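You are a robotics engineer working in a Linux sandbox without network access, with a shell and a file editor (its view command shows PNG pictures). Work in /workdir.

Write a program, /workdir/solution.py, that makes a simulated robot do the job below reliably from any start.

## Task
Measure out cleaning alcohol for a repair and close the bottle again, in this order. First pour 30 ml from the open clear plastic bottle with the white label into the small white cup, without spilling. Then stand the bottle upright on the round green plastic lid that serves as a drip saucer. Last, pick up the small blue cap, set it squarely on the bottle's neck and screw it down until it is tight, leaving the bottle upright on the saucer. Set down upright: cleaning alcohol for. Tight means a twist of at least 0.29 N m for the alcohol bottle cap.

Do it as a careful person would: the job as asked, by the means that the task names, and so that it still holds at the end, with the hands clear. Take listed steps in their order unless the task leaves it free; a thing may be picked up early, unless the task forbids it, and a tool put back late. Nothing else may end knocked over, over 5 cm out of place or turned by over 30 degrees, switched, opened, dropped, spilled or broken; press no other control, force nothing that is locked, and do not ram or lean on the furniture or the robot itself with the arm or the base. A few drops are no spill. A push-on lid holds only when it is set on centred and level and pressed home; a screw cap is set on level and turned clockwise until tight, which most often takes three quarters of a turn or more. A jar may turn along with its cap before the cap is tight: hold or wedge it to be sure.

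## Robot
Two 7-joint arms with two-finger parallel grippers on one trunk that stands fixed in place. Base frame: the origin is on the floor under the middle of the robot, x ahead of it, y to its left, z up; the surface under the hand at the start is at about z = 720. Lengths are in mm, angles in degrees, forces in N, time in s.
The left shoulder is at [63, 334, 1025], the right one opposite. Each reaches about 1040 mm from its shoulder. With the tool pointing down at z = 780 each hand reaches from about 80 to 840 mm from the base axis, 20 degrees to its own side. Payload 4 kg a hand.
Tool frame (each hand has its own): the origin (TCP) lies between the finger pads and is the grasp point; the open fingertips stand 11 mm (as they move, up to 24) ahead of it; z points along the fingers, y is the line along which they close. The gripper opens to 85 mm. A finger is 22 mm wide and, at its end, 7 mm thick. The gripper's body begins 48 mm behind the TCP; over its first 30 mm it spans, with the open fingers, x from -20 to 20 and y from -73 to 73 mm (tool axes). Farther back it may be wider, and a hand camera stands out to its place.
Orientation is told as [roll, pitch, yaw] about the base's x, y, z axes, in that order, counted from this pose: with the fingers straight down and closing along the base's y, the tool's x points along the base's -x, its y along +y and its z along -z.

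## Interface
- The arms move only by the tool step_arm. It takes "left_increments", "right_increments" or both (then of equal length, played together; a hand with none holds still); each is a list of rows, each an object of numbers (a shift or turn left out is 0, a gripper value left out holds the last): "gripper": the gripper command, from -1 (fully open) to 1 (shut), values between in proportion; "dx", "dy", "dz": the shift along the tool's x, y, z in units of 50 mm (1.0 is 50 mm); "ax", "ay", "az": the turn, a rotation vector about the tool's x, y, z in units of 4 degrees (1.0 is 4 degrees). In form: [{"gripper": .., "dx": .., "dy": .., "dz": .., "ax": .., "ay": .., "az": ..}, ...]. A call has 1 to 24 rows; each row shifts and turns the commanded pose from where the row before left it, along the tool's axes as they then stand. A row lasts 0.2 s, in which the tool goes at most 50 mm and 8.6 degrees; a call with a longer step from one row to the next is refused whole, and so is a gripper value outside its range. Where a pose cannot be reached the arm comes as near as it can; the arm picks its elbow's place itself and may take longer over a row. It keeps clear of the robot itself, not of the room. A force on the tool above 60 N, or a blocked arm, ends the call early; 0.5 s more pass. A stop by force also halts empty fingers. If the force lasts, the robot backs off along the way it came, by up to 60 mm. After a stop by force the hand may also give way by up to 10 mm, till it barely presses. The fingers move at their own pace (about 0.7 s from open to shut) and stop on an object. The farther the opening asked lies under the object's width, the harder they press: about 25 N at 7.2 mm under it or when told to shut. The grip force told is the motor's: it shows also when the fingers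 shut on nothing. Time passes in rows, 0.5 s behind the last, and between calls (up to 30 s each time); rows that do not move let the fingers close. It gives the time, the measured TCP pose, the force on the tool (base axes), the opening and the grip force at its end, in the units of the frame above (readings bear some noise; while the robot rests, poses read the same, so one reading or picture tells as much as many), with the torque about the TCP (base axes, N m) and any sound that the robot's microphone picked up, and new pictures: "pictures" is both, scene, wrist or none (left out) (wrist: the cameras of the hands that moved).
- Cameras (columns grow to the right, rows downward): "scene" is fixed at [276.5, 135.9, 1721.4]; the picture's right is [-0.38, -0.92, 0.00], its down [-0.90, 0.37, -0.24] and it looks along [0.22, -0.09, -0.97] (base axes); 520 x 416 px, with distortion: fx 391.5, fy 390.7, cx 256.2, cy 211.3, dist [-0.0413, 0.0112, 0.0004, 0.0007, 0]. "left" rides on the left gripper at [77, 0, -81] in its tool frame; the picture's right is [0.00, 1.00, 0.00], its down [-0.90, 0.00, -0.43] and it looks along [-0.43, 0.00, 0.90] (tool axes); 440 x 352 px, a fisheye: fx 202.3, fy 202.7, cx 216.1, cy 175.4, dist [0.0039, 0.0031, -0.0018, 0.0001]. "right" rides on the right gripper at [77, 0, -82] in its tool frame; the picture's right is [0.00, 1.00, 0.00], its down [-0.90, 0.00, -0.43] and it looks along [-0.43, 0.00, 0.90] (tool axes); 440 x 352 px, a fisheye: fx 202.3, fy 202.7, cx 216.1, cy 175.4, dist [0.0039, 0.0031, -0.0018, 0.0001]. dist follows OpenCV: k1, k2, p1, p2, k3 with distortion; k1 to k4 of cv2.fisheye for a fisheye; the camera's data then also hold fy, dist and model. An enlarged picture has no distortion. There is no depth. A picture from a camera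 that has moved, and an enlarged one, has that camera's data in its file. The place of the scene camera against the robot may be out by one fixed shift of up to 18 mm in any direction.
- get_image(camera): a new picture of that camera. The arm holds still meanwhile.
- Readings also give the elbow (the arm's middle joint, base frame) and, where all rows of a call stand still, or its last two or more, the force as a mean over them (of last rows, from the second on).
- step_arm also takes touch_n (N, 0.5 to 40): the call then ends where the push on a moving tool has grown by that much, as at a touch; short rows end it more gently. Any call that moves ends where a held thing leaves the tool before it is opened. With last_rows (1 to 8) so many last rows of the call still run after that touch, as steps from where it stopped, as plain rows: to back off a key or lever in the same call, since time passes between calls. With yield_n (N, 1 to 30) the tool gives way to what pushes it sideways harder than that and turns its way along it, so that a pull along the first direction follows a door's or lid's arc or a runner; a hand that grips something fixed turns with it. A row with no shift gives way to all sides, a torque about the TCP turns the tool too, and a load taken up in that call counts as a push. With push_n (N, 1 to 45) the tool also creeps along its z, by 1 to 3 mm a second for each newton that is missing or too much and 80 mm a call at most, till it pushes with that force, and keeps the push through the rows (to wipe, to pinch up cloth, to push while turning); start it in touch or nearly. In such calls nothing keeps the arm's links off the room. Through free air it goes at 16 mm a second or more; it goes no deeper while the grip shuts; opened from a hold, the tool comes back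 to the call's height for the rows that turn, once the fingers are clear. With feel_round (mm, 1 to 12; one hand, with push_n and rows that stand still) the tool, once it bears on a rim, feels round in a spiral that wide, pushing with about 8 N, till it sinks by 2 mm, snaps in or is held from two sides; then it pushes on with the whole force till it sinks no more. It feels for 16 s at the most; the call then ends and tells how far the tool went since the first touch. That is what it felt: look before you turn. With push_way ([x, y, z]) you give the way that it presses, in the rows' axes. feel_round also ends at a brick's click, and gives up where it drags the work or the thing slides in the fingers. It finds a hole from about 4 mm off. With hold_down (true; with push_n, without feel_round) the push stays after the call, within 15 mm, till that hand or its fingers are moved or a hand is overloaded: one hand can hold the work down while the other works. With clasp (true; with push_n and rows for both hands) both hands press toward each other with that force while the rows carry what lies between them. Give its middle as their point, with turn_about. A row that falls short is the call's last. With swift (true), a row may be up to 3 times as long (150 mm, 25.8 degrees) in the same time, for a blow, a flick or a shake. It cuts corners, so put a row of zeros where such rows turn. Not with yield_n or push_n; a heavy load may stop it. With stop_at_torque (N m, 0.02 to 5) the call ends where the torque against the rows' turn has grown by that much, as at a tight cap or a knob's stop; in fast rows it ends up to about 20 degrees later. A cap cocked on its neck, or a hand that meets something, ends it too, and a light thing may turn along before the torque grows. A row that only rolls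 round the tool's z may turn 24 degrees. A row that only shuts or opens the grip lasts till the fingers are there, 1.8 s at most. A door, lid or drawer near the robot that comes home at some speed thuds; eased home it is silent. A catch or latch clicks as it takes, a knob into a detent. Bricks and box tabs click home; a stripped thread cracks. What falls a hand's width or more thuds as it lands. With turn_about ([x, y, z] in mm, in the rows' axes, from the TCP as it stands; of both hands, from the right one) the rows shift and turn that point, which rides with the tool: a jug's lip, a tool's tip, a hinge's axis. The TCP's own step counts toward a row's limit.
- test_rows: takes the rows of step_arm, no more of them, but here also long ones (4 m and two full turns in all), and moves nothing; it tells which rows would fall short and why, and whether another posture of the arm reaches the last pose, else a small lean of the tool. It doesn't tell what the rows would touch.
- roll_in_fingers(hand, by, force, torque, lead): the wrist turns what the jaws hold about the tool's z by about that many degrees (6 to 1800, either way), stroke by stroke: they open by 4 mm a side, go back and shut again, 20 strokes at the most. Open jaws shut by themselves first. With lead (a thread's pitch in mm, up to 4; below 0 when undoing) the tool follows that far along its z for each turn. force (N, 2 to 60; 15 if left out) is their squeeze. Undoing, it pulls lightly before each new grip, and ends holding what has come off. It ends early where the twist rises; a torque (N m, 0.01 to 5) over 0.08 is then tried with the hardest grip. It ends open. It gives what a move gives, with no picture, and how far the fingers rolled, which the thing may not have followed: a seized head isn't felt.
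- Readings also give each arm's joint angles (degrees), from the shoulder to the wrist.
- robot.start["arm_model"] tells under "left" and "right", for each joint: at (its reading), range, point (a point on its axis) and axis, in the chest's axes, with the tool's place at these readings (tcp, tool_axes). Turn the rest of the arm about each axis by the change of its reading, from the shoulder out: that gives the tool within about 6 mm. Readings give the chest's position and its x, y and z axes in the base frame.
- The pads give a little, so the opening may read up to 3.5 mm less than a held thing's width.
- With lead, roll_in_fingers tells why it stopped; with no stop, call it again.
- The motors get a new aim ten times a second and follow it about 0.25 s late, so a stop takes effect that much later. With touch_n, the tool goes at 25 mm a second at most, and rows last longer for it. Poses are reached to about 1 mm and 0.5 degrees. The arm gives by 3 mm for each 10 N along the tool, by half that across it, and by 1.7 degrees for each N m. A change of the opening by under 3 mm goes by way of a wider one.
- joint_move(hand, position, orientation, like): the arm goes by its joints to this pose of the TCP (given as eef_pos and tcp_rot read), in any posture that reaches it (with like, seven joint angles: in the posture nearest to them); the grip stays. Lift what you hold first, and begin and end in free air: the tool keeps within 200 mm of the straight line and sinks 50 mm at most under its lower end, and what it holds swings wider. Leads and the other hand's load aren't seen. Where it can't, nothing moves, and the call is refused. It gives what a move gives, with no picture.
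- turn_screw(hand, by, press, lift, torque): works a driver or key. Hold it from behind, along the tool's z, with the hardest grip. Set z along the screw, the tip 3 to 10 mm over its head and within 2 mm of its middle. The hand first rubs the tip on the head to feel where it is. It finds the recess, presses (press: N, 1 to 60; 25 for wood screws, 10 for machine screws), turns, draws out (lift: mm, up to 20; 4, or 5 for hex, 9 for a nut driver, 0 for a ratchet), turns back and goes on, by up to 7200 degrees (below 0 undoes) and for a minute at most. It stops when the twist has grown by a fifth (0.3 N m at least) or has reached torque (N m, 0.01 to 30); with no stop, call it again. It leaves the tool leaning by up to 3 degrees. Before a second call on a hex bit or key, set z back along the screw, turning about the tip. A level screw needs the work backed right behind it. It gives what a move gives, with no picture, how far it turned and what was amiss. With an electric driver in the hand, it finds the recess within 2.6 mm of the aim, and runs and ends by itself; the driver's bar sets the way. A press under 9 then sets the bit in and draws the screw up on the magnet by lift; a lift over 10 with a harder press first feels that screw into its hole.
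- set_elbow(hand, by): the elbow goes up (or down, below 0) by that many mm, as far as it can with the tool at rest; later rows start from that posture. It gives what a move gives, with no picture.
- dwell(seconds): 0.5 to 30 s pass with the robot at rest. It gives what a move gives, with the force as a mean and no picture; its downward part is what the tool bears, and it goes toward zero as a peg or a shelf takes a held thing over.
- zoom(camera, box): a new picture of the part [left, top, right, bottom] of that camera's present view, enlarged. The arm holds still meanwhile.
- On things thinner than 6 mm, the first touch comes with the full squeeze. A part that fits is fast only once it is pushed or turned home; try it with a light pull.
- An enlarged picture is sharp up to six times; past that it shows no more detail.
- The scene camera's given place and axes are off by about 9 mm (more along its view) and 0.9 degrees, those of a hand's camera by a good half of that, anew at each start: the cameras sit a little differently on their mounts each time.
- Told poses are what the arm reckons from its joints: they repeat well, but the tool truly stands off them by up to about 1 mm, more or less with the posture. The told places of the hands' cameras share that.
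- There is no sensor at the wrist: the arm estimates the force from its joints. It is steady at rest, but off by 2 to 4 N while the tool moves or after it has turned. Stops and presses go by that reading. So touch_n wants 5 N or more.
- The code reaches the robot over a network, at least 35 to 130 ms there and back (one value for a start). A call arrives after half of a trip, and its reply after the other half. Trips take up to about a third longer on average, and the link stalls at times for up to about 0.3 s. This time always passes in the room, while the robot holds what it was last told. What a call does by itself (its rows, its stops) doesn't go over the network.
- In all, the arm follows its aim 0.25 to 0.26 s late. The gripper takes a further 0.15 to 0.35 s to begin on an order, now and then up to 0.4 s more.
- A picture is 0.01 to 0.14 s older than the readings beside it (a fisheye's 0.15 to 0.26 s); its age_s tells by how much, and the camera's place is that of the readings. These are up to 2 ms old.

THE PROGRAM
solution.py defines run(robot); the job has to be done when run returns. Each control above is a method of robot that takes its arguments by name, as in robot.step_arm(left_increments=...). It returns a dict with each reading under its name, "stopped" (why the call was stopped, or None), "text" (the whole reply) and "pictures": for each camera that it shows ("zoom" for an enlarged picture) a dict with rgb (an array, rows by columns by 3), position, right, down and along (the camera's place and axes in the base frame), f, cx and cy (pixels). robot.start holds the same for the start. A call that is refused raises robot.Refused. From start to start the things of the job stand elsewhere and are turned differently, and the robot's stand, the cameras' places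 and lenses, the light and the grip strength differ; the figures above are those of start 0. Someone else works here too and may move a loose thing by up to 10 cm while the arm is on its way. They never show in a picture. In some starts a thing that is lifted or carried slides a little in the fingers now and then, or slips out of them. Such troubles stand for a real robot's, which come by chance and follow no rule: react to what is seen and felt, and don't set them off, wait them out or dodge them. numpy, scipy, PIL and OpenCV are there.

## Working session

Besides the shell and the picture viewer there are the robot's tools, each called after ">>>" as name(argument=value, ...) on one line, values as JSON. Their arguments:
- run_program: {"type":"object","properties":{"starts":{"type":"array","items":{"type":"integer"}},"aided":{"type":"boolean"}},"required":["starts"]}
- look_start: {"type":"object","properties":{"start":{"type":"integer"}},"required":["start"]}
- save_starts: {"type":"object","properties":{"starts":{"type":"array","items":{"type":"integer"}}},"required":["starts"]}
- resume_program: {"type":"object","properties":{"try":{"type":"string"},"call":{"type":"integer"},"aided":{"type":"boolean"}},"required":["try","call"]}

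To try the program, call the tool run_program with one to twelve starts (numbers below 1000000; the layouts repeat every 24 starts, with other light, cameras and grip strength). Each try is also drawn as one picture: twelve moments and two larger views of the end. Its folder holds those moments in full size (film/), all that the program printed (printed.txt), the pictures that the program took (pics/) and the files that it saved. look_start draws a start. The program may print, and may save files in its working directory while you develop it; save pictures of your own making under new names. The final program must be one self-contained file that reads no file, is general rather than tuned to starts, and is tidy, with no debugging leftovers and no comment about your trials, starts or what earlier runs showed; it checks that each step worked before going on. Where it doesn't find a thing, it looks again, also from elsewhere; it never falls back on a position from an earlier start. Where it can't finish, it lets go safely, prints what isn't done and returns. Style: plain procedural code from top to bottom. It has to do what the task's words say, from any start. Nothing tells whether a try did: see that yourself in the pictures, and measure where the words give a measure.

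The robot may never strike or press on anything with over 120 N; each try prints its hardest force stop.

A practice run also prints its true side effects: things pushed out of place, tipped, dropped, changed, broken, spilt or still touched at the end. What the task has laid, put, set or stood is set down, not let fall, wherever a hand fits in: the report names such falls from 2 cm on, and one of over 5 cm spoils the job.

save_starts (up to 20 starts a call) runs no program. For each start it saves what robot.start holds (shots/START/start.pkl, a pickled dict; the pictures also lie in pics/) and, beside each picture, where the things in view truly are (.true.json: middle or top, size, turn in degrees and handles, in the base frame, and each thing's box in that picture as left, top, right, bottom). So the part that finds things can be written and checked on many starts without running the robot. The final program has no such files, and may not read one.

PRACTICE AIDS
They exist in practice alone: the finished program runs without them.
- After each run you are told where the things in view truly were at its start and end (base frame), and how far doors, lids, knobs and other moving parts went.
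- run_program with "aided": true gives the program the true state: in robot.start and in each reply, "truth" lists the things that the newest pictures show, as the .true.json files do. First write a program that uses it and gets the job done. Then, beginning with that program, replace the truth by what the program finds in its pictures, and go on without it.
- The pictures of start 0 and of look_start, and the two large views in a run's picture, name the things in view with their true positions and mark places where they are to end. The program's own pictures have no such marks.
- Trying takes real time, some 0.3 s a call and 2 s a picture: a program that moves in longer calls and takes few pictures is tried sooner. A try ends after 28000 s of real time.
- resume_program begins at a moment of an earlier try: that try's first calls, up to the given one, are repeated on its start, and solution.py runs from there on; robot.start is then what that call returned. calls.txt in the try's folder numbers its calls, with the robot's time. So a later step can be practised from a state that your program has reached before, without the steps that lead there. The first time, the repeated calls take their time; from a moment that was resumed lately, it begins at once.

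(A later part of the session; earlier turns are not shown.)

View /tmp/m.png

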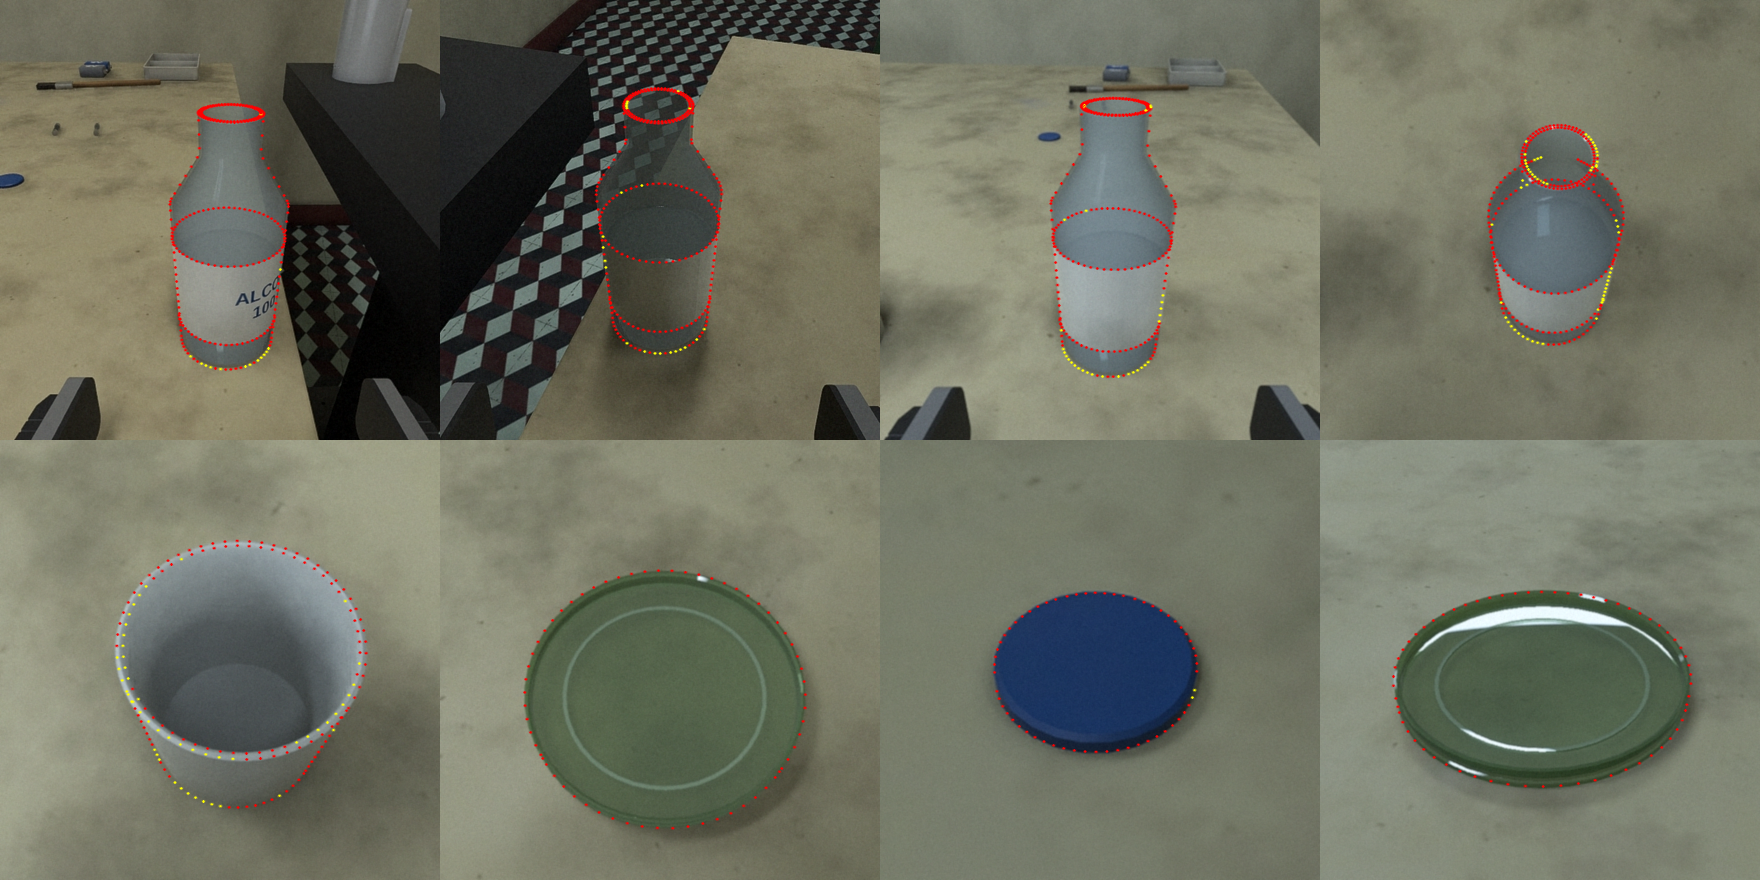

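```bash
cd /workdir; ls; ls dev runs; cat dev/p0_head.py dev/p1_motion.py
```

```text
dev
pics
runs
shots
solution.py
start0
dev:
core.py
lib0.py
mont.py
p0_head.py
p1_motion.py
p2_vision.py
shapefit.py

runs:
003_start0
004_start0
005_start0
006_start0
007_start0
008_start0
009_start0
010_start0
011_start0
012_start0
013_start0
013_start23
013_start5
013_start6
"""Pour 30 ml of alcohol into the cup, stand the bottle on the saucer and screw its cap tight."""
import cv2
import numpy as np
from numpy.linalg import norm
from scipy.ndimage import map_coordinates
from scipy.optimize import least_squares
from scipy.spatial.transform import Rotation

UP = np.array([0.0, 0.0, 1.0])
FINGERS_DOWN = np.diag([-1.0, 1.0, -1.0])
TABLE = 720.0
TRAVEL_HEIGHT = TABLE + 230
FULL_OPENING = 85.0
TRUNK_CORNER = np.array([205.0, 420.0, 900.0])
SIDE_LIMITS = (-640.0, 760.0)
# The hand with open fingers, as balls in the tool frame (x, y, z, radius); the last is the wrist.
HAND_BALLS = np.array([
    (0, 47, 0, 13), (0, -47, 0, 13), (0, 55, -42, 19), (0, -55, -42, 19), (0, 50, -80, 19),
    (0, -50, -80, 19), (0, 0, -70, 24), (80, 0, -104, 22), (-42, 0, -106, 22), (0, 0, -135, 40),
    (58, 25, -157, 24), (58, -25, -157, 24), (0, 0, -195, 40), (0, 0, -250, 44), (0, 0, -310, 52)], float)
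SIZES = {"bottle": (25, 115), "cup": (29, 50), "saucer": (56, 9), "cap": (13.5, 3)}
state = {}
places = {}


# ---------------------------------------------------------------- readings and moves

def call(control, **arguments):
    """Run one control of the robot and keep its readings."""
    reply = getattr(state["robot"], control)(**arguments)
    if "left_eef_pos" in reply:
        state["now"] = reply
    return reply


def reading(hand, name):
    return state["now"][f"{hand}_{name}"]


def pose(hand):
    turn = Rotation.from_euler("xyz", reading(hand, "tcp_rot"), degrees=True)
    return np.array(reading(hand, "eef_pos"), float), turn.as_matrix() @ FINGERS_DOWN


def rotation(vector):
    """Matrix of a rotation vector in degrees."""
    return cv2.Rodrigues(np.radians(np.asarray(vector, float)))[0]


def turn_between(first, second):
    return Rotation.from_matrix(first.T @ second).as_rotvec(degrees=True)


def unit(vector):
    return vector / norm(vector, axis=-1, keepdims=True)


def flat(vector):
    return vector * [1.0, 1.0, 0.0]


def towards(heading):
    return np.array([np.cos(np.radians(heading)), np.sin(np.radians(heading)), 0.0])


def heading_of(vector):
    return np.degrees(np.arctan2(vector[1], vector[0]))


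def lean_of(axis):
    return np.degrees(np.arccos(np.clip(axis[2], -1, 1)))


def aim(heading, dip):
    """Tool axes with the fingers along a heading, dipped below level, the camera on top."""
    along = towards(heading) * np.cos(np.radians(dip)) - UP * np.sin(np.radians(dip))
    across = towards(heading - 90)
    return np.column_stack([np.cross(across, along), across, along])


def subdivide(poses, step, turn):
    """The way through some poses, in pieces of at most step mm and turn degrees."""
    way = [poses[0]]
    for (p0, axes0), (p1, axes1) in zip(poses, poses[1:]):
        spin = turn_between(axes0, axes1)
        count = int(np.ceil(max(norm(p1 - p0) / step, norm(spin) / turn, 1)))
        way += [(p0 + (p1 - p0) * i / count, axes0 @ rotation(spin * i / count))
                for i in range(1, count + 1)]
    return way


def rows_through(hand, poses, step, turn):
    way = subdivide([pose(hand), *poses], step, turn)
    rows = []
    for (p0, axes0), (p1, axes1) in zip(way, way[1:]):
        values = np.r_[axes0.T @ (p1 - p0) / 50, turn_between(axes0, axes1) / 4]
        rows.append(dict(zip(("dx", "dy", "dz", "ax", "ay", "az"), values.tolist())))
    return rows


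def rows_in_reach(hand, rows):
    return "fall short" not in call("test_rows", **{f"{hand}_increments": rows})["text"]


def in_reach(hand, poses):
    return rows_in_reach(hand, rows_through(hand, poses, 2000, 180))


def play(hand, rows, **options):
    return call("step_arm", **{f"{hand}_increments": rows}, **options)["stopped"]


def move(hand, *poses, step=30, turn=7):
    """Go through poses in straight lines; a stop on the way is an error."""
    rows = rows_through(hand, poses, step, turn)
    for first in range(0, len(rows), 24):
        if not rows_in_reach(hand, rows[first:first + 24]):
            raise RuntimeError(f"the {hand} arm cannot follow its way")
        stopped = play(hand, rows[first:first + 24])
        if stopped:
            raise RuntimeError(stopped)


def shift(hand, by, step=30):
    position, axes = pose(hand)
    move(hand, (position + by, axes), step=step)


def move_exactly(hand, position, axes, step=10):
    for _ in range(4):
        move(hand, (position, axes), step=step, turn=3)
        if norm(pose(hand)[0] - position) < 0.8:
            break


def touch_down(hand, depth):
    """Sink slowly by at most depth; tell whether something was met."""
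    position, axes = pose(hand)
    rows = rows_through(hand, [(position - UP * depth, axes)], max(1.0, depth / 23), 1)
    if not rows_in_reach(hand, rows):
        raise RuntimeError(f"the {hand} arm cannot sink any further")
    return play(hand, rows, touch_n=6) is not None


def gripper_value(opening):
    return 1 - 2 * opening / FULL_OPENING


def set_opening(hand, opening):
    play(hand, [{"gripper": gripper_value(opening)}, {}, {}])


def holds(hand, width):
    return reading(hand, "grasp_force") > 3 and abs(reading(hand, "opening") - width) < 4


# ---------------------------------------------------------------- choosing postures and ways

def shoulder(hand):
    points = np.array(state["robot"].start["arm_model"][hand]["point"])
    return np.r_[points[0, :2], points[1, 2]] + state["now"]["chest position"]


def outward(hand, place):
    return heading_of(place - shoulder(hand))


def postures(hand, position, axes):
    """The two elbow-up sets of joint angles for a tool pose, and the elbow's place."""
    model = state["robot"].start["arm_model"][hand]
    joints = np.array([*model["point"][1::2], model["tcp"]])
    upper, fore, tool = norm(np.diff(joints, axis=0), axis=1)
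    wrist = position - axes[:, 2] * tool - shoulder(hand)
    bend = np.arccos(np.clip((wrist @ wrist - upper ** 2 - fore ** 2) / (2 * upper * fore), -1, 1))
    slope = lean_of(unit(wrist)) - np.degrees(np.arctan2(fore * np.sin(bend), upper + fore * np.cos(bend)))
    heading, bend = heading_of(wrist), np.degrees(bend)
    rest = aim(heading, slope + bend - 90).T @ axes
    sense = -model["axis"][0][2]
    angles = [[-sense * heading, slope, 0, bend, sense * heading_of(-flip * rest[:, 2]),
               flip * lean_of(rest[2]), sense * heading_of(flip * rest[2] * [1, -1, 1])]
              for flip in (1, -1)]
    return np.array(angles), shoulder(hand) + aim(heading, slope - 90)[:, 2] * upper


def joint_room(hand, angles):
    """Degrees between joint angles and the nearest of their limits."""
    low, high = np.array(state["robot"].start["arm_model"][hand]["range"]).T
    return np.minimum(angles - low, high - angles).min(axis=-1)


def posts(*names):
    """Known things as upright cylinders: place, radius and the height of the top."""
    return [(places[name], SIZES[name][0], places[name][2] + SIZES[name][1])
            for name in names if name in places]


def clearance(position, axes, elbow, obstacles):
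    """Smallest gap of hand and forearm to the obstacles, the trunk and the sides of the table."""
    centres = position + HAND_BALLS[:, :3] @ axes.T
    centres = np.vstack([centres, np.linspace(centres[-1], elbow, 5)])
    radii = np.r_[HAND_BALLS[:, 3], [50] * 5]
    gaps = [norm(np.maximum(np.abs(centres) - TRUNK_CORNER, 0), axis=1),
            centres[:, 1] - SIDE_LIMITS[0], SIDE_LIMITS[1] - centres[:, 1]]
    for place, radius, top in obstacles:
        gaps.append(np.hypot(np.maximum(norm(flat(centres - place), axis=1) - radius, 0),
                             np.maximum(centres[:, 2] - top, 0)))
    return (np.array(gaps) - radii).min()


def rate(hand, poses, obstacles):
    """How easy a way is (1 with room to spare, 0 or less if barred) and the posture to begin it in."""
    way = subdivide(poses, 60, 25)
    solved = [postures(hand, *stop) for stop in way]
    angles = np.array([both for both, _ in solved])
    first = angles[0]
    room = joint_room(hand, np.unwrap(angles, period=360, axis=0)).min(axis=0)
    gap = min(clearance(*stop, elbow, obstacles) for stop, (_, elbow) in zip(way, solved))
    best = np.argmax(np.minimum(room, 30) - 0.01 * np.abs(first[:, [4, 6]]).max(axis=1))
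    return min((room[best] - 5) / 25, (gap - 3) / 30, 1), first[best]


def ranked(hand, options, obstacles):
    """Options of the form (cost, poses, ...) that are not barred, the best first."""
    rated = [(rate(hand, option[1], obstacles)[0], option) for option in options]
    rated.sort(key=lambda entry: entry[1][0] - entry[0])
    return [option for ease, option in rated if ease > 0]


def best_of(hand, options, obstacles, purpose):
    options = ranked(hand, options, obstacles)
    if not options:
        raise RuntimeError(f"the {hand} arm has no free way to {purpose}")
    return options[0]


def aloft(position, axes):
    """The pose at travel height from which a hand comes down to the given one."""
    slant = max(lean_of(axes[:, 2]) - 155, 0)
    return flat(position) + UP * max(position[2], TRAVEL_HEIGHT), axes @ rotation([0, slant, 0])


def rise(hand):
    if pose(hand)[0][2] < TRAVEL_HEIGHT - 15:
        move(hand, aloft(*pose(hand)))


def swing(hand, poses):
    """Rise, then go by the joints to the first pose of a way, in a posture that suits all of it."""
    rise(hand)
    for stops in ([poses], [[rest_pose(hand)], poses]):
        try:
            for way in stops:
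                position, axes = way[0]
                angles = Rotation.from_matrix(axes @ FINGERS_DOWN).as_euler("xyz", degrees=True)
                reply = call("joint_move", hand=hand, position=position.tolist(),
                             orientation=angles.tolist(), like=rate(hand, way, [])[1].tolist())
                if reply["stopped"]:
                    raise RuntimeError(reply["stopped"])
            return
        except state["robot"].Refused:
            continue
    move(hand, poses[0])


def rest_pose(hand):
    return flat(shoulder(hand)) * [1, 1.3, 0] + [400, 0, 1020], aim(0, 65)


def park(hand):
    if norm(pose(hand)[0] - rest_pose(hand)[0]) > 20:
        swing(hand, [rest_pose(hand)])
```

```bash
cd /workdir; cat dev/p2_vision.py dev/core.py dev/mont.py dev/lib0.py; cat solution.py | tail -60
```

```text
# ---------------------------------------------------------------- pictures and outlines

def project(picture, points):
    """Pixels of points in the base frame."""
    offset = points - picture["position"]
    x, y, z = (offset @ picture[axis] for axis in ("right", "down", "along"))
    off_axis = np.hypot(x, y) + 1e-9
    if picture.get("model") == "fisheye":
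        radius, terms = np.arctan2(off_axis, z), picture["dist"]
    else:
        radius, terms = off_axis / np.maximum(z, 1), picture.get("dist", [])[:2]
    scale = radius * (1 + sum(k * radius ** (2 * i + 2) for i, k in enumerate(terms))) / off_axis
    return np.stack([picture["f"] * x * scale + picture["cx"],
                     picture.get("fy", picture["f"]) * y * scale + picture["cy"]], axis=-1)


def inside(picture, pixels, margin=3):
    return ((pixels > margin) & (pixels < np.array(picture["rgb"].shape[1::-1]) - 1 - margin)).all(axis=-1)


def sample(image, pixels):
    """Interpolated values of an image with several channels."""
    where = [pixels[..., 1], pixels[..., 0]]
    return np.stack([map_coordinates(image[..., i], where, order=1, mode="nearest")
                     for i in range(image.shape[2])], axis=-1)


def tones(picture, blur=1.0):
    """Brightness, blueness and greenness on a log scale, so that shadows leave the last two alone."""
    smooth = cv2.GaussianBlur(picture["rgb"].astype(np.float32), (0, 0), blur)
    red, green, blue = np.moveaxis(np.log(smooth + 10), 2, 0)
    return np.dstack([(red + green + blue) / 6, blue - (red + green) / 2, green - red])


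def ring(radius, height, angles):
    return np.column_stack([radius * np.cos(angles), radius * np.sin(angles), np.full(len(angles), height)])


def outline(shape, eye):
    """Points and directions of the edges that a round thing shows to an eye in its own frame."""
    corners = np.array(shape["profile"], float)
    sides = np.diff(corners, axis=0)
    normals = np.array([(0, -1), *(sides[:, ::-1] * [1, -1]), (0, 1)])
    away, bearing = np.hypot(*eye[:2]), np.arctan2(eye[1], eye[0])
    angles = np.linspace(-np.pi, np.pi, 60, endpoint=False)
    arcs, points, directions = [], [], []
    for (radius, height), below, above in zip(corners, normals, normals[1:]):
        to_eye = np.column_stack([away * np.cos(angles) - radius, np.full(60, eye[2] - height)])
        if below[0] * above[1] > below[1] * above[0]:
            arcs.append((radius, height, angles[(to_eye @ below) * (to_eye @ above) < 0]))
    arcs = [arc for arc in arcs if arc[:2] not in [circle[:2] for circle in shape["rings"]]]
    arcs += [(radius, height, angles[whole | (away * np.cos(angles) > radius)])
             for radius, height, whole in shape["rings"]]
    for radius, height, seen in arcs:
        points.append(ring(radius, height, seen + bearing))
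        directions.append(ring(1, 0, seen + bearing + np.pi / 2))
    for corner, side in zip(corners, sides):
        grazing = (corner[0] + side[0] / side[1] * (eye[2] - corner[1])) / (away + 1e-9)
        count = int(norm(side) / 4)
        if abs(grazing) < 1 and count:
            for spoke in ring(1, 0, bearing + np.arccos(grazing) * np.array([1, -1])):
                plane = np.array([spoke, UP])
                points.append((corner + np.outer(np.arange(0.5, count) / count, side)) @ plane)
                directions.append(np.tile(unit(side) @ plane, (count, 1)))
    return np.vstack(points), np.vstack(directions)


def across_edges(picture, points, directions):
    """Pixels of edge points and the edges' normals in the picture."""
    pixels = project(picture, points)
    along = unit(project(picture, points + 0.1 * directions) - pixels)
    return pixels, along[..., ::-1] * [1, -1]


def edge_field(picture, blur):
    """For each pixel, how clearly there is an edge, as a vector of twice its normal's angle."""
    down, right = np.gradient(tones(picture, blur) * (blur + 1), axis=(0, 1))
    total = (right ** 2 + down ** 2).sum(axis=2) + 0.03 ** 2
    return np.dstack([(right ** 2 - down ** 2).sum(axis=2) / total, 2 * (right * down).sum(axis=2) / total])


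def agreement(picture, field, points, directions):
    """How well the picture's edges run along an outline, 1 at best."""
    pixels, normals = across_edges(picture, points, directions)
    doubled = np.stack([normals[..., 0] ** 2 - normals[..., 1] ** 2, 2 * normals.prod(axis=-1)], axis=-1)
    return ((sample(field, pixels) * doubled).sum(axis=-1) * inside(picture, pixels)).mean(axis=-1)


def nearest_edges(image, pixels, normals, reach):
    """The clearest edge near each pixel, along its normal, and a weight for it."""
    steps = np.arange(-reach - 0.25, reach + 0.3, 0.25)
    lines = pixels[:, None] + steps[:, None] * normals[:, None]
    along = (normals[:, ::-1] * [1, -1])[:, None]
    values = np.mean([sample(image, lines + aside * along) for aside in (-2, 0, 2)], axis=0)
    slope = norm(values[:, 2:] - values[:, :-2], axis=2) * 2
    peak = (slope >= np.roll(slope, 1, 1)) & (slope >= np.roll(slope, -1, 1))
    peak[:, [0, -1]] = False
    strength = peak * slope / (slope + 0.02) * np.exp(-(steps[1:-1] / reach) ** 2)
    return pixels + steps[1:-1][strength.argmax(axis=1), None] * normals, strength.max(axis=1)


def fit(picture, shape, place, axes=np.eye(3), rise=0.2, lean=0.01):
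    """Snap an outline to the picture's edges, with so much play in height (mm) and lean (degrees)."""
    image = tones(picture)
    play_room = np.array([20, 20, rise, lean, lean])
    change = np.zeros(5)

    def stand(values):
        return place + values[:3], rotation([*values[3:], 0]) @ axes

    def misfit(values):
        foot, frame = stand(values)
        gaps = ((project(picture, foot + points @ frame.T) - edges) * normals).sum(axis=1)
        return np.r_[np.arcsinh(gaps * 2) / np.hypot(1, gaps / 2) ** 0.5 * weights, 3 * values / play_room]

    for reach in (6, 4, 3, 2):
        foot, frame = stand(change)
        points, directions = outline(shape, (picture["position"] - foot) @ frame)
        pixels, normals = across_edges(picture, foot + points @ frame.T, directions @ frame.T)
        edges, weights = nearest_edges(image, pixels, normals, reach)
        weights *= inside(picture, pixels)
        change = least_squares(misfit, change).x
    foot, frame = stand(change)
    points = points @ frame.T
    score = agreement(picture, edge_field(picture, 1.0), foot + points, directions @ frame.T)
    return {"place": foot, "axes": frame, "score": score, "picture": picture,
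            "edges": (points, edges, normals, weights)}


def best_match(picture, shape, guesses, blur, axes=np.eye(3)):
    """The one of some guessed places at which an outline agrees best with the picture."""
    points, directions = outline(shape, (picture["position"] - guesses.mean(axis=0)) @ axes)
    points, directions = points[::2] @ axes.T, directions[::2] @ axes.T
    return guesses[agreement(picture, edge_field(picture, blur), guesses[:, None] + points, directions).argmax()]


def grid(middle, reach, step):
    """Points around a middle, as far out along x, y and z as given."""
    lines = [np.arange(-round(extent / step), round(extent / step) + 1) * step for extent in reach]
    return middle + np.stack(np.meshgrid(*lines, indexing="ij"), axis=-1).reshape(-1, 3)


def locate(picture, shape, guess, reach, rise=0.2):
    """Find an upright thing within reach of a guess."""
    guess = best_match(picture, shape, grid(guess, (reach, reach, 0), 1.5), 2.5)
    return fit(picture, shape, best_match(picture, shape, grid(guess, (2, 2, min(rise, 4)), 0.5), 1.2), rise=rise)


import glob,pickle,sys,time
for _f in sorted(glob.glob('/workdir/dev/p[0-9]_*.py')): exec(compile(open(_f).read(),_f,'exec'))
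sys.path.insert(0,'/workdir/dev')
from mont import mont
np.set_printoptions(precision=2,suppress=True,linewidth=200)
def draw(f,scale=1):
    im=cv2.resize(f['picture']['rgb'][:,:,::-1],None,fx=scale,fy=scale,interpolation=cv2.INTER_CUBIC)
    for (u,v),w in zip(project(f['picture'],f['place']+f['edges'][0]),f['edges'][3]):
        cv2.circle(im,(int(((u+.5)*scale-.5)*16),int(((v+.5)*scale-.5)*16)),12,(0,0,255) if w>.2 else (0,255,255),-1,cv2.LINE_AA,4)
    return im
import sys,cv2,numpy as np
def mont(ims,cols,out,size=None,labels=None):
    if size: ims=[cv2.resize(i,(size,int(i.shape[0]*size/i.shape[1])),interpolation=cv2.INTER_AREA if size<i.shape[1] else cv2.INTER_CUBIC) for i in ims]
    H=max(i.shape[0] for i in ims);W=max(i.shape[1] for i in ims)
    rows=(len(ims)+cols-1)//cols
    M=np.zeros((rows*H,cols*W,3),np.uint8)
    for k,i in enumerate(ims):
        M[k//cols*H:k//cols*H+i.shape[0],k%cols*W:k%cols*W+i.shape[1]]=i
        if labels: cv2.putText(M,str(labels[k]),(k%cols*W+3,k//cols*H+14),0,0.45,(0,0,255),1)
    cv2.imwrite(out,M)
if __name__=='__main__':
    cols=int(sys.argv[1]);size=int(sys.argv[2])
    mont([cv2.imread(f) for f in sys.argv[3:]],cols,'/tmp/m.png',size or None,[f.split('/')[-1][:-4] for f in sys.argv[3:]])
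import numpy as np, cv2, pickle, time
from scipy.spatial.transform import Rotation as Rot
DOWN = np.diag([-1.0, 1.0, -1.0])
S = {}
def note(r):
    S['last'] = r
    return r
def pose(hand, r=None):
    r = r or S['last']
    return np.array(r[hand+'_eef_pos'], float), Rot.from_euler('xyz', r[hand+'_tcp_rot'], degrees=True).as_matrix() @ DOWN
def rpy(R):
    return [float(a) for a in Rot.from_matrix(R @ DOWN).as_euler('xyz', degrees=True)]
def aim(heading, dip, roll=0):
    """camera on top; tool z along heading, dipped below the horizontal"""
    h, d = np.radians(heading), np.radians(dip)
    z = np.array([np.cos(h)*np.cos(d), np.sin(h)*np.cos(d), -np.sin(d)])
    x = np.array([np.cos(h)*np.sin(d), np.sin(h)*np.sin(d), np.cos(d)])
    return np.column_stack([x, np.cross(z, x), z]) @ Rot.from_euler('z', roll, degrees=True).as_matrix()
def rows_to(p0, R0, p1, R1, step=30, turn=7, grip=None):
    rv = Rot.from_matrix(R0.T @ R1).as_rotvec(degrees=True)
    n = int(max(1, np.ceil(np.linalg.norm(p1-p0)/step), np.ceil(np.linalg.norm(rv)/turn)))
    rows = []
    for i in range(n):
        R = R0 @ Rot.from_rotvec(rv*i/n, degrees=True).as_matrix()
        d = R.T @ (p1-p0)/n/50
        row = dict(zip(['dx','dy','dz','ax','ay','az'], map(float, [*d, *(rv/n/4)])))
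        if grip is not None: row['gripper'] = grip
        rows.append(row)
    return rows
def go(robot, hand, p, R=None, step=30, turn=7, grip=None, **kw):
    p0, R0 = pose(hand)
    rows = rows_to(p0, R0, np.array(p, float), R0 if R is None else R, step, turn, grip)
    for i in range(0, len(rows), 24):
        r = note(robot.step_arm(**{hand+'_increments': rows[i:i+24]}, **kw))
        if r['stopped']:
            print('STOPPED', r['stopped'][:90]); break
    p1, R1 = pose(hand)
    print('go', hand, np.round(p,1), 'err', np.round(p1-p,1), np.round(Rot.from_matrix((R0 if R is None else R).T@R1).as_rotvec(degrees=True),1), 'F', r[hand+'_force'], 'q', r[hand+'_joint angles'], 't', r['clock'])
    return r
def jm(robot, hand, p, R, like=None):
    kw = {} if like is None else {'like': [float(a) for a in like]}
    r = note(robot.joint_move(hand=hand, position=[float(a) for a in p], orientation=rpy(R), **kw))
    p1, R1 = pose(hand)
    print('jm', hand, np.round(p,1), 'err', np.round(p1-p,1), np.round(Rot.from_matrix(R.T@R1).as_rotvec(degrees=True),1), 'q', r[hand+'_joint angles'], 't', r['clock'], r['stopped'])
    return r
def grip(robot, hand, g, **kw):
    r = note(robot.step_arm(**{hand+'_increments': [{'gripper': float(g)}, {}, {}]}, **kw))
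    print('grip', hand, g, r[hand+'_opening'], r[hand+'_grasp_force'], r[hand+'_force'], r['stopped'])
    return r
def keep(name, r):
    pickle.dump({'r': r, 'last': {k:v for k,v in S['last'].items() if k!='pictures'}}, open(name+'.pkl', 'wb'))
    return r
def project(pic, P):
    P = np.atleast_2d(P) - pic['position']
    x, y, z = P @ pic['right'], P @ pic['down'], P @ pic['along']
    k = pic.get('dist')
    if pic.get('model') == 'fisheye':
        r = np.hypot(x, y) + 1e-9
        t = np.arctan2(r, z)
        s = t*(1+k[0]*t**2+k[1]*t**4+k[2]*t**6+k[3]*t**8)/r
        a, b = x*s, y*s
    else:
        a, b = x/z, y/z
        if k is not None:
            r2 = a*a+b*b
            s = 1+k[0]*r2+k[1]*r2**2+k[4]*r2**3
            a, b = a*s+2*k[2]*a*b+k[3]*(r2+2*a*a), b*s+k[2]*(r2+2*b*b)+2*k[3]*a*b
    return np.column_stack([pic['f']*a+pic['cx'], pic.get('fy', pic['f'])*b+pic['cy']])
def zoom_at(robot, cam, pic, P, half):
    P = np.array(P, float)
    u, v = project(pic, P)[0]
    h = half/np.linalg.norm(P-pic['position'])*pic['f']
    H, W = pic['rgb'].shape[:2]
    return robot.zoom(camera=cam, box=[int(max(0,u-h*1.25)), int(max(0,v-h)), int(min(W,u+h*1.25)), int(min(H,v+h))])
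def truth(r, word):
    t = r['truth']
    if isinstance(t, dict): t = t.get('things', t)
    for a in t:
        if a['name'].endswith(word): return a
import warnings; warnings.filterwarnings('ignore')
def turn(axis, deg):
    return Rot.from_rotvec(np.asarray(axis,float)*np.radians(deg)).as_matrix()
def fk(model, q):
    R, t = np.eye(3), np.array([0,0,1024.8])
    pts, axs = [], []
    for p, a, d in zip(np.array(model['point']), np.array(model['axis']), np.radians(np.array(q)-model['at'])):
        pts.append(R@p+t); axs.append(R@a)
        Q = cv2.Rodrigues(a*d)[0]
        t = t + R@(p-Q@p); R = R@Q
    return R@model['tcp']+t, R@np.array(model['tool_axes']).T, np.array(pts), np.array(axs)
def ik(model, p, R, q):
    q = np.array(q, float)
    for i in range(40):
        p0, R0, pts, axs = fk(model, q)
        e = np.r_[(p-p0)/300, cv2.Rodrigues(R@R0.T)[0].ravel()]
        J = np.vstack([np.cross(axs, p0-pts).T/300, axs.T])
        Ji = J.T@np.linalg.inv(J@J.T+1e-3*np.eye(6))
        pull = -np.radians(q)*np.array([0,0,.3,0,.02,.02,.02])*(i<30)
        d = Ji@e+pull-Ji@J@pull
        q += np.degrees(d/max(1, np.abs(d).max()/.4))
    return q, np.linalg.norm(e)*300
def jml(robot, hand, p, R):
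    q, e = ik(MODEL[hand], np.array(p,float), R, [20,50,0,90,0,-20,0])
    print('ik', np.round(q), round(e,1))
    return jm(robot, hand, p, R, q)
def path(robot, hand, poses, **kw):
    p0, R0 = pose(hand); rows=[]
    for p, R in poses:
        rows.append(dict(zip(['dx','dy','dz','ax','ay','az'], map(float, [*(R0.T@(p-p0)/50), *(Rot.from_matrix(R0.T@R).as_rotvec(degrees=True)/4)]))))
        p0, R0 = p, R
    for i in range(0, len(rows), 24):
        r = note(robot.step_arm(**{hand+'_increments': rows[i:i+24]}, **kw))
        if r['stopped']:
            print('STOPPED', r['stopped'][:90]); break
    return r
MODEL = {'left': {'at': [34.2, 27.18, 65.09, 88.75, -24.89, 79.91, -147.19], 'range': [[-175.0, 175.0], [-126.0, 126.0], [-175.0, 175.0], [2.0, 145.0], [-175.0, 175.0], [-117.0, 117.0], [-175.0, 175.0]], 'point': [[60.0, 330.0, -128.4], [63.0, 334.4, 0.0], [146.1, 285.7, 187.1], [228.3, 226.6, 371.7], [403.6, 332.7, 333.0], [491.4, 389.1, 314.7], [491.8, 389.1, 147.2]], 'axis': [[0.0, 0.0, -1.0], [0.5621, 0.8271, 0.0], [0.3778, -0.2567, 0.8896], [-0.4305, 0.8019, 0.4143], [0.8278, 0.5338, -0.1729], [-0.542, 0.8404, -0.0003], [0.0021, 0.001, -1.0]], 'slides': [False, False, False, False, False, False, False], 'tcp': [492.1, 389.3, 5.2], 'tool_axes': [[-1.0, -0.0002, -0.0021], [-0.0002, 1.0, 0.001], [0.0021, 0.001, -1.0]]}, 'right': {'at': [8.35, 34.7, -32.66, 68.4, 18.12, 81.79, 141.22], 'range': [[-175.0, 175.0], [-126.0, 126.0], [-175.0, 175.0], [2.0, 145.0], [-175.0, 175.0], [-117.0, 117.0], [-175.0, 175.0]], 'point': [[60.0, -330.0, -128.4], [60.8, -335.3, 0.0], [180.2, -324.2, 173.0], [295.1, -301.9, 347.9], [452.3, -167.8, 320.0], [533.9, -101.9, 304.9], [533.8, -101.9, 137.5]], 'axis': [[0.0, 0.0, 1.0], [-0.1452, 0.9894, 0.0], [-0.5633, -0.0827, -0.8221],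 [-0.5612, 0.7686, 0.3072], [-0.7713, -0.6203, 0.1429], [-0.6268, 0.7792, -0.0007], [-0.0004, 0.0006, 1.0]], 'slides': [False, False, False, False, False, False, False], 'tcp': [533.9, -102.0, -4.6], 'tool_axes': [[-1.0, -0.0005, -0.0003], [-0.0005, 1.0, -0.0006], [0.0004, -0.0006, -1.0]]}}
def look(robot, name, cam, P, half):
    r = robot.get_image(camera=cam)
    keep(name+'_w', r)
    return keep(name, zoom_at(robot, cam, r['pictures'][cam], P, half))
        s = t*(1+k[0]*t**2+k[1]*t**4+k[2]*t**6+k[3]*t**8)/r
        a, b = x*s, y*s
    else:
        a, b = x/z, y/z
        if k is not None:
            r2 = a*a+b*b
            s = 1+k[0]*r2+k[1]*r2**2+k[4]*r2**3
            a, b = a*s+2*k[2]*a*b+k[3]*(r2+2*a*a), b*s+k[2]*(r2+2*b*b)+2*k[3]*a*b
    return np.column_stack([pic['f']*a+pic['cx'], pic.get('fy', pic['f'])*b+pic['cy']])
def zoom_at(robot, cam, pic, P, half):
    P = np.array(P, float)
    u, v = project(pic, P)[0]
    h = half/np.linalg.norm(P-pic['position'])*pic['f']
    H, W = pic['rgb'].shape[:2]
    return robot.zoom(camera=cam, box=[int(max(0,u-h*1.25)), int(max(0,v-h)), int(min(W,u+h*1.25)), int(min(H,v+h))])

import pickle
def run(robot):
    state.update(robot=robot, now=robot.start)
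    names={'bottle':'bottle','cup':'cup','lid':'saucer','cap':'cap'}
    def upd(r):
        for t in r['truth']:
            n=names.get(t['name'].split()[-1])
            if n:
                new=np.array(t['centre'][:2]+[720.])
                if n in places and norm(new-places[n])>3: print('MOVED',n,places[n],new,state['now']['clock'],pose('left')[0],pose('right')[0])
                places[n]=new
    upd(robot.start)
    data=[]
    def wide(cam):
        r=robot.get_image(camera=cam); upd(r); p=r['pictures'][cam]
        data.append(dict(kind='wide',cam=cam,pic=p,truth=dict(places)))
        return p
    def zoom(cam,p,n):
        r=zoom_at(robot,cam,p,places[n]+UP*SIZES[n][1]/2,{'cap':25,'cup':45,'bottle':65,'saucer':65}[n])
        data.append(dict(kind=n,cam=cam,pic=r['pictures']['zoom'],truth=dict(places)))
    park('left');park('right')
    p=wide('scene')
    for n in list(places): zoom('scene',p,n)
    for hand,y in (('left',100),('right',-50)):
        swing(hand,[(np.array([560,y,1020.]),aim(0,65))])
        p=wide(hand)
        if hand=='left':
            for n in list(places): zoom(hand,p,n)
        views={'left':[('bottle',15,170),('bottle',45,240),('cup',45,200),('saucer',45,240)],'right':[('cap',65,220),('cap',30,200),('cup',25,240),('bottle',25,200),('saucer',20,260)]}[hand]
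        for n,dip,dist in views:
            opts=[]
            for dh in range(-70,71,10):
                h=outward(hand,places[n])+dh; R=aim(h,dip)
                q=places[n]+UP*SIZES[n][1]/2-aim(h,dip+17)[:,2]*dist-R@[77,0,-81]
                opts.append((abs(dh)/200,[aloft(q,R),(q,R)]))
            try:
                way=best_of(hand,opts,posts('cup','bottle'),'look')[1]
                swing(hand,way); print(n,np.round(rate(hand,way,[])[1]),reading(hand,'joint angles'),state['now']['clock'])
                move(hand,way[1])
            except RuntimeError as e:
                print('ERR',n,e); continue
            zoom(hand,wide(hand),n)
        park(hand)
    pickle.dump(data,open('data.pkl','wb'))
```

```bash
cd /workdir; ls runs/013_start0 runs/013_start0/pics shots/0 shots/0/pics; cat runs/013_start0/printed.txt; cat shots/0/pics/000_scene.true.json | head -c 2500; python3 dev/mont.py 4 480 $(for i in 0 1 2 3 4 5 6 7 8 9 10 11; do echo shots/$i/pics/000_scene.png; done)
```

```text
runs/013_start0:
calls.txt
data.pkl
film
film.png
pics
printed.txt
solution.py

runs/013_start0/pics:
000_left.json
000_left.png
000_right.json
000_right.png
000_scene.json
000_scene.png
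005_scene.json
005_scene.png
006_zoom.json
006_zoom.png
007_zoom.json
007_zoom.png
008_zoom.json
008_zoom.png
009_zoom.json
009_zoom.png
011_left.json
011_left.png
012_zoom.json
012_zoom.png
013_zoom.json
013_zoom.png
014_zoom.json
014_zoom.png
015_zoom.json
015_zoom.png
020_left.json
020_left.png
021_zoom.json
021_zoom.png
028_left.json
028_left.png
029_zoom.json
029_zoom.png
036_left.json
036_left.png
037_zoom.json
037_zoom.png
044_left.json
044_left.png
045_zoom.json
045_zoom.png
051_right.json
051_right.png
056_right.json
056_right.png
057_zoom.json
057_zoom.png
064_right.json
064_right.png
065_zoom.json
065_zoom.png
072_right.json
072_right.png
073_zoom.json
073_zoom.png
080_right.json
080_right.png
081_zoom.json
081_zoom.png
088_right.json
088_right.png
089_zoom.json
089_zoom.png

shots/0:
pics
start.pkl

shots/0/pics:
000_left.json
000_left.png
000_left.true.json
000_right.json
000_right.png
000_right.true.json
000_scene.json
000_scene.png
000_scene.true.json
bottle [-35.  46.   0. 110. 130. -90. -19.] [-35.9, 46.0, -1.1, 109.7, 130.0, -89.6, -19.7] 28.3
bottle [-29.  27.   0. 111. 141. -74. -37.] [-27.6, 26.5, 1.5, 111.2, 140.2, -74.1, -36.6] 33.6
cup [-20.  28.   0. 109. 115. -46. -62.] [-19.7, 27.6, 1.1, 109.0, 114.1, -47.0, -61.7] 38.3
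saucer [ 24.  29.   0. 107.  -0.  -1.   0.] [23.8, 28.9, 0.2, 106.8, 10.8, -0.9, -10.7] 48.0
cap [ 43.  22.   0. 105.  31.  44. -79.] [43.3, 21.5, 1.1, 104.7, 30.3, 43.9, -78.2] 60.9
cap [-19.  35.   0. 112. 110. -67. -36.] [-18.7, 35.1, 0.4, 111.8, 110.2, -67.2, -36.2] 70.1
cup [ 44.  38.   0. 115.   0. -37.  -0.] [43.3, 37.7, -0.6, 114.6, 0.2, -37.6, 0.2] 80.4
bottle [ 20.  38.   0. 113.  92. -62. -32.] [18.5, 38.1, -1.3, 113.1, 92.4, -61.7, -32.0] 89.2
saucer [ 58.  44.   0. 107. -74. -58.  30.] [58.2, 43.8, 1.1, 106.7, -73.8, -57.6, 30.0] 101.5
{"time_s": 0.0, "things": [{"name": "cleaning alcohol bottle", "centre": [400.0, 193.0, 777.0], "size": [50.0, 50.0, 115.0], "yaw": 6.0, "tilt": 0, "foot_top_z": [720.0, 835.0], "box": [204, 248, 227, 271]}, {"name": "parts washing cup", "centre": [651.0, 241.0, 745.0], "size": [60.0, 58.0, 50.0], "yaw": -153.0, "tilt": 0, "foot_top_z": [720.0, 770.0], "box": [152, 166, 176, 191]}, {"name": "green plastic lid", "centre": [748.0, 26.0, 724.0], "size": [112.0, 112.0, 9.0], "yaw": 176.0, "tilt": 0, "foot_top_z": [720.0, 729.0], "box": [209, 105, 249, 142]}, {"name": "alcohol bottle cap", "centre": [550.0, -105.0, 721.0], "size": [27.0, 27.0, 3.0], "yaw": 90.0, "tilt": 0, "foot_top_z": [720.0, 723.0], "box": [295, 165, 305, 175]}, {"name": "blackened fuse", "centre": [550.0, -255.0, 723.0], "size": [32.0, 6.0, 6.0], "yaw": 100.0, "tilt": 0, "foot_top_z": [720.0, 726.0]}, {"name": "glass fuse", "centre": [500.0, -255.0, 723.0], "size": [32.0, 6.0, 6.0], "yaw": 100.0, "tilt": 0, "foot_top_z": [720.0, 726.0]}, {"name": "dusting brush", "centre": [548.0, -415.0, 724.0], "size": [207.0, 24.0, 8.0], "yaw": 10.0, "tilt": 0, "foot_top_z": [720.0, 728.0], "box": [376, 99, 426, 161]}]}
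```

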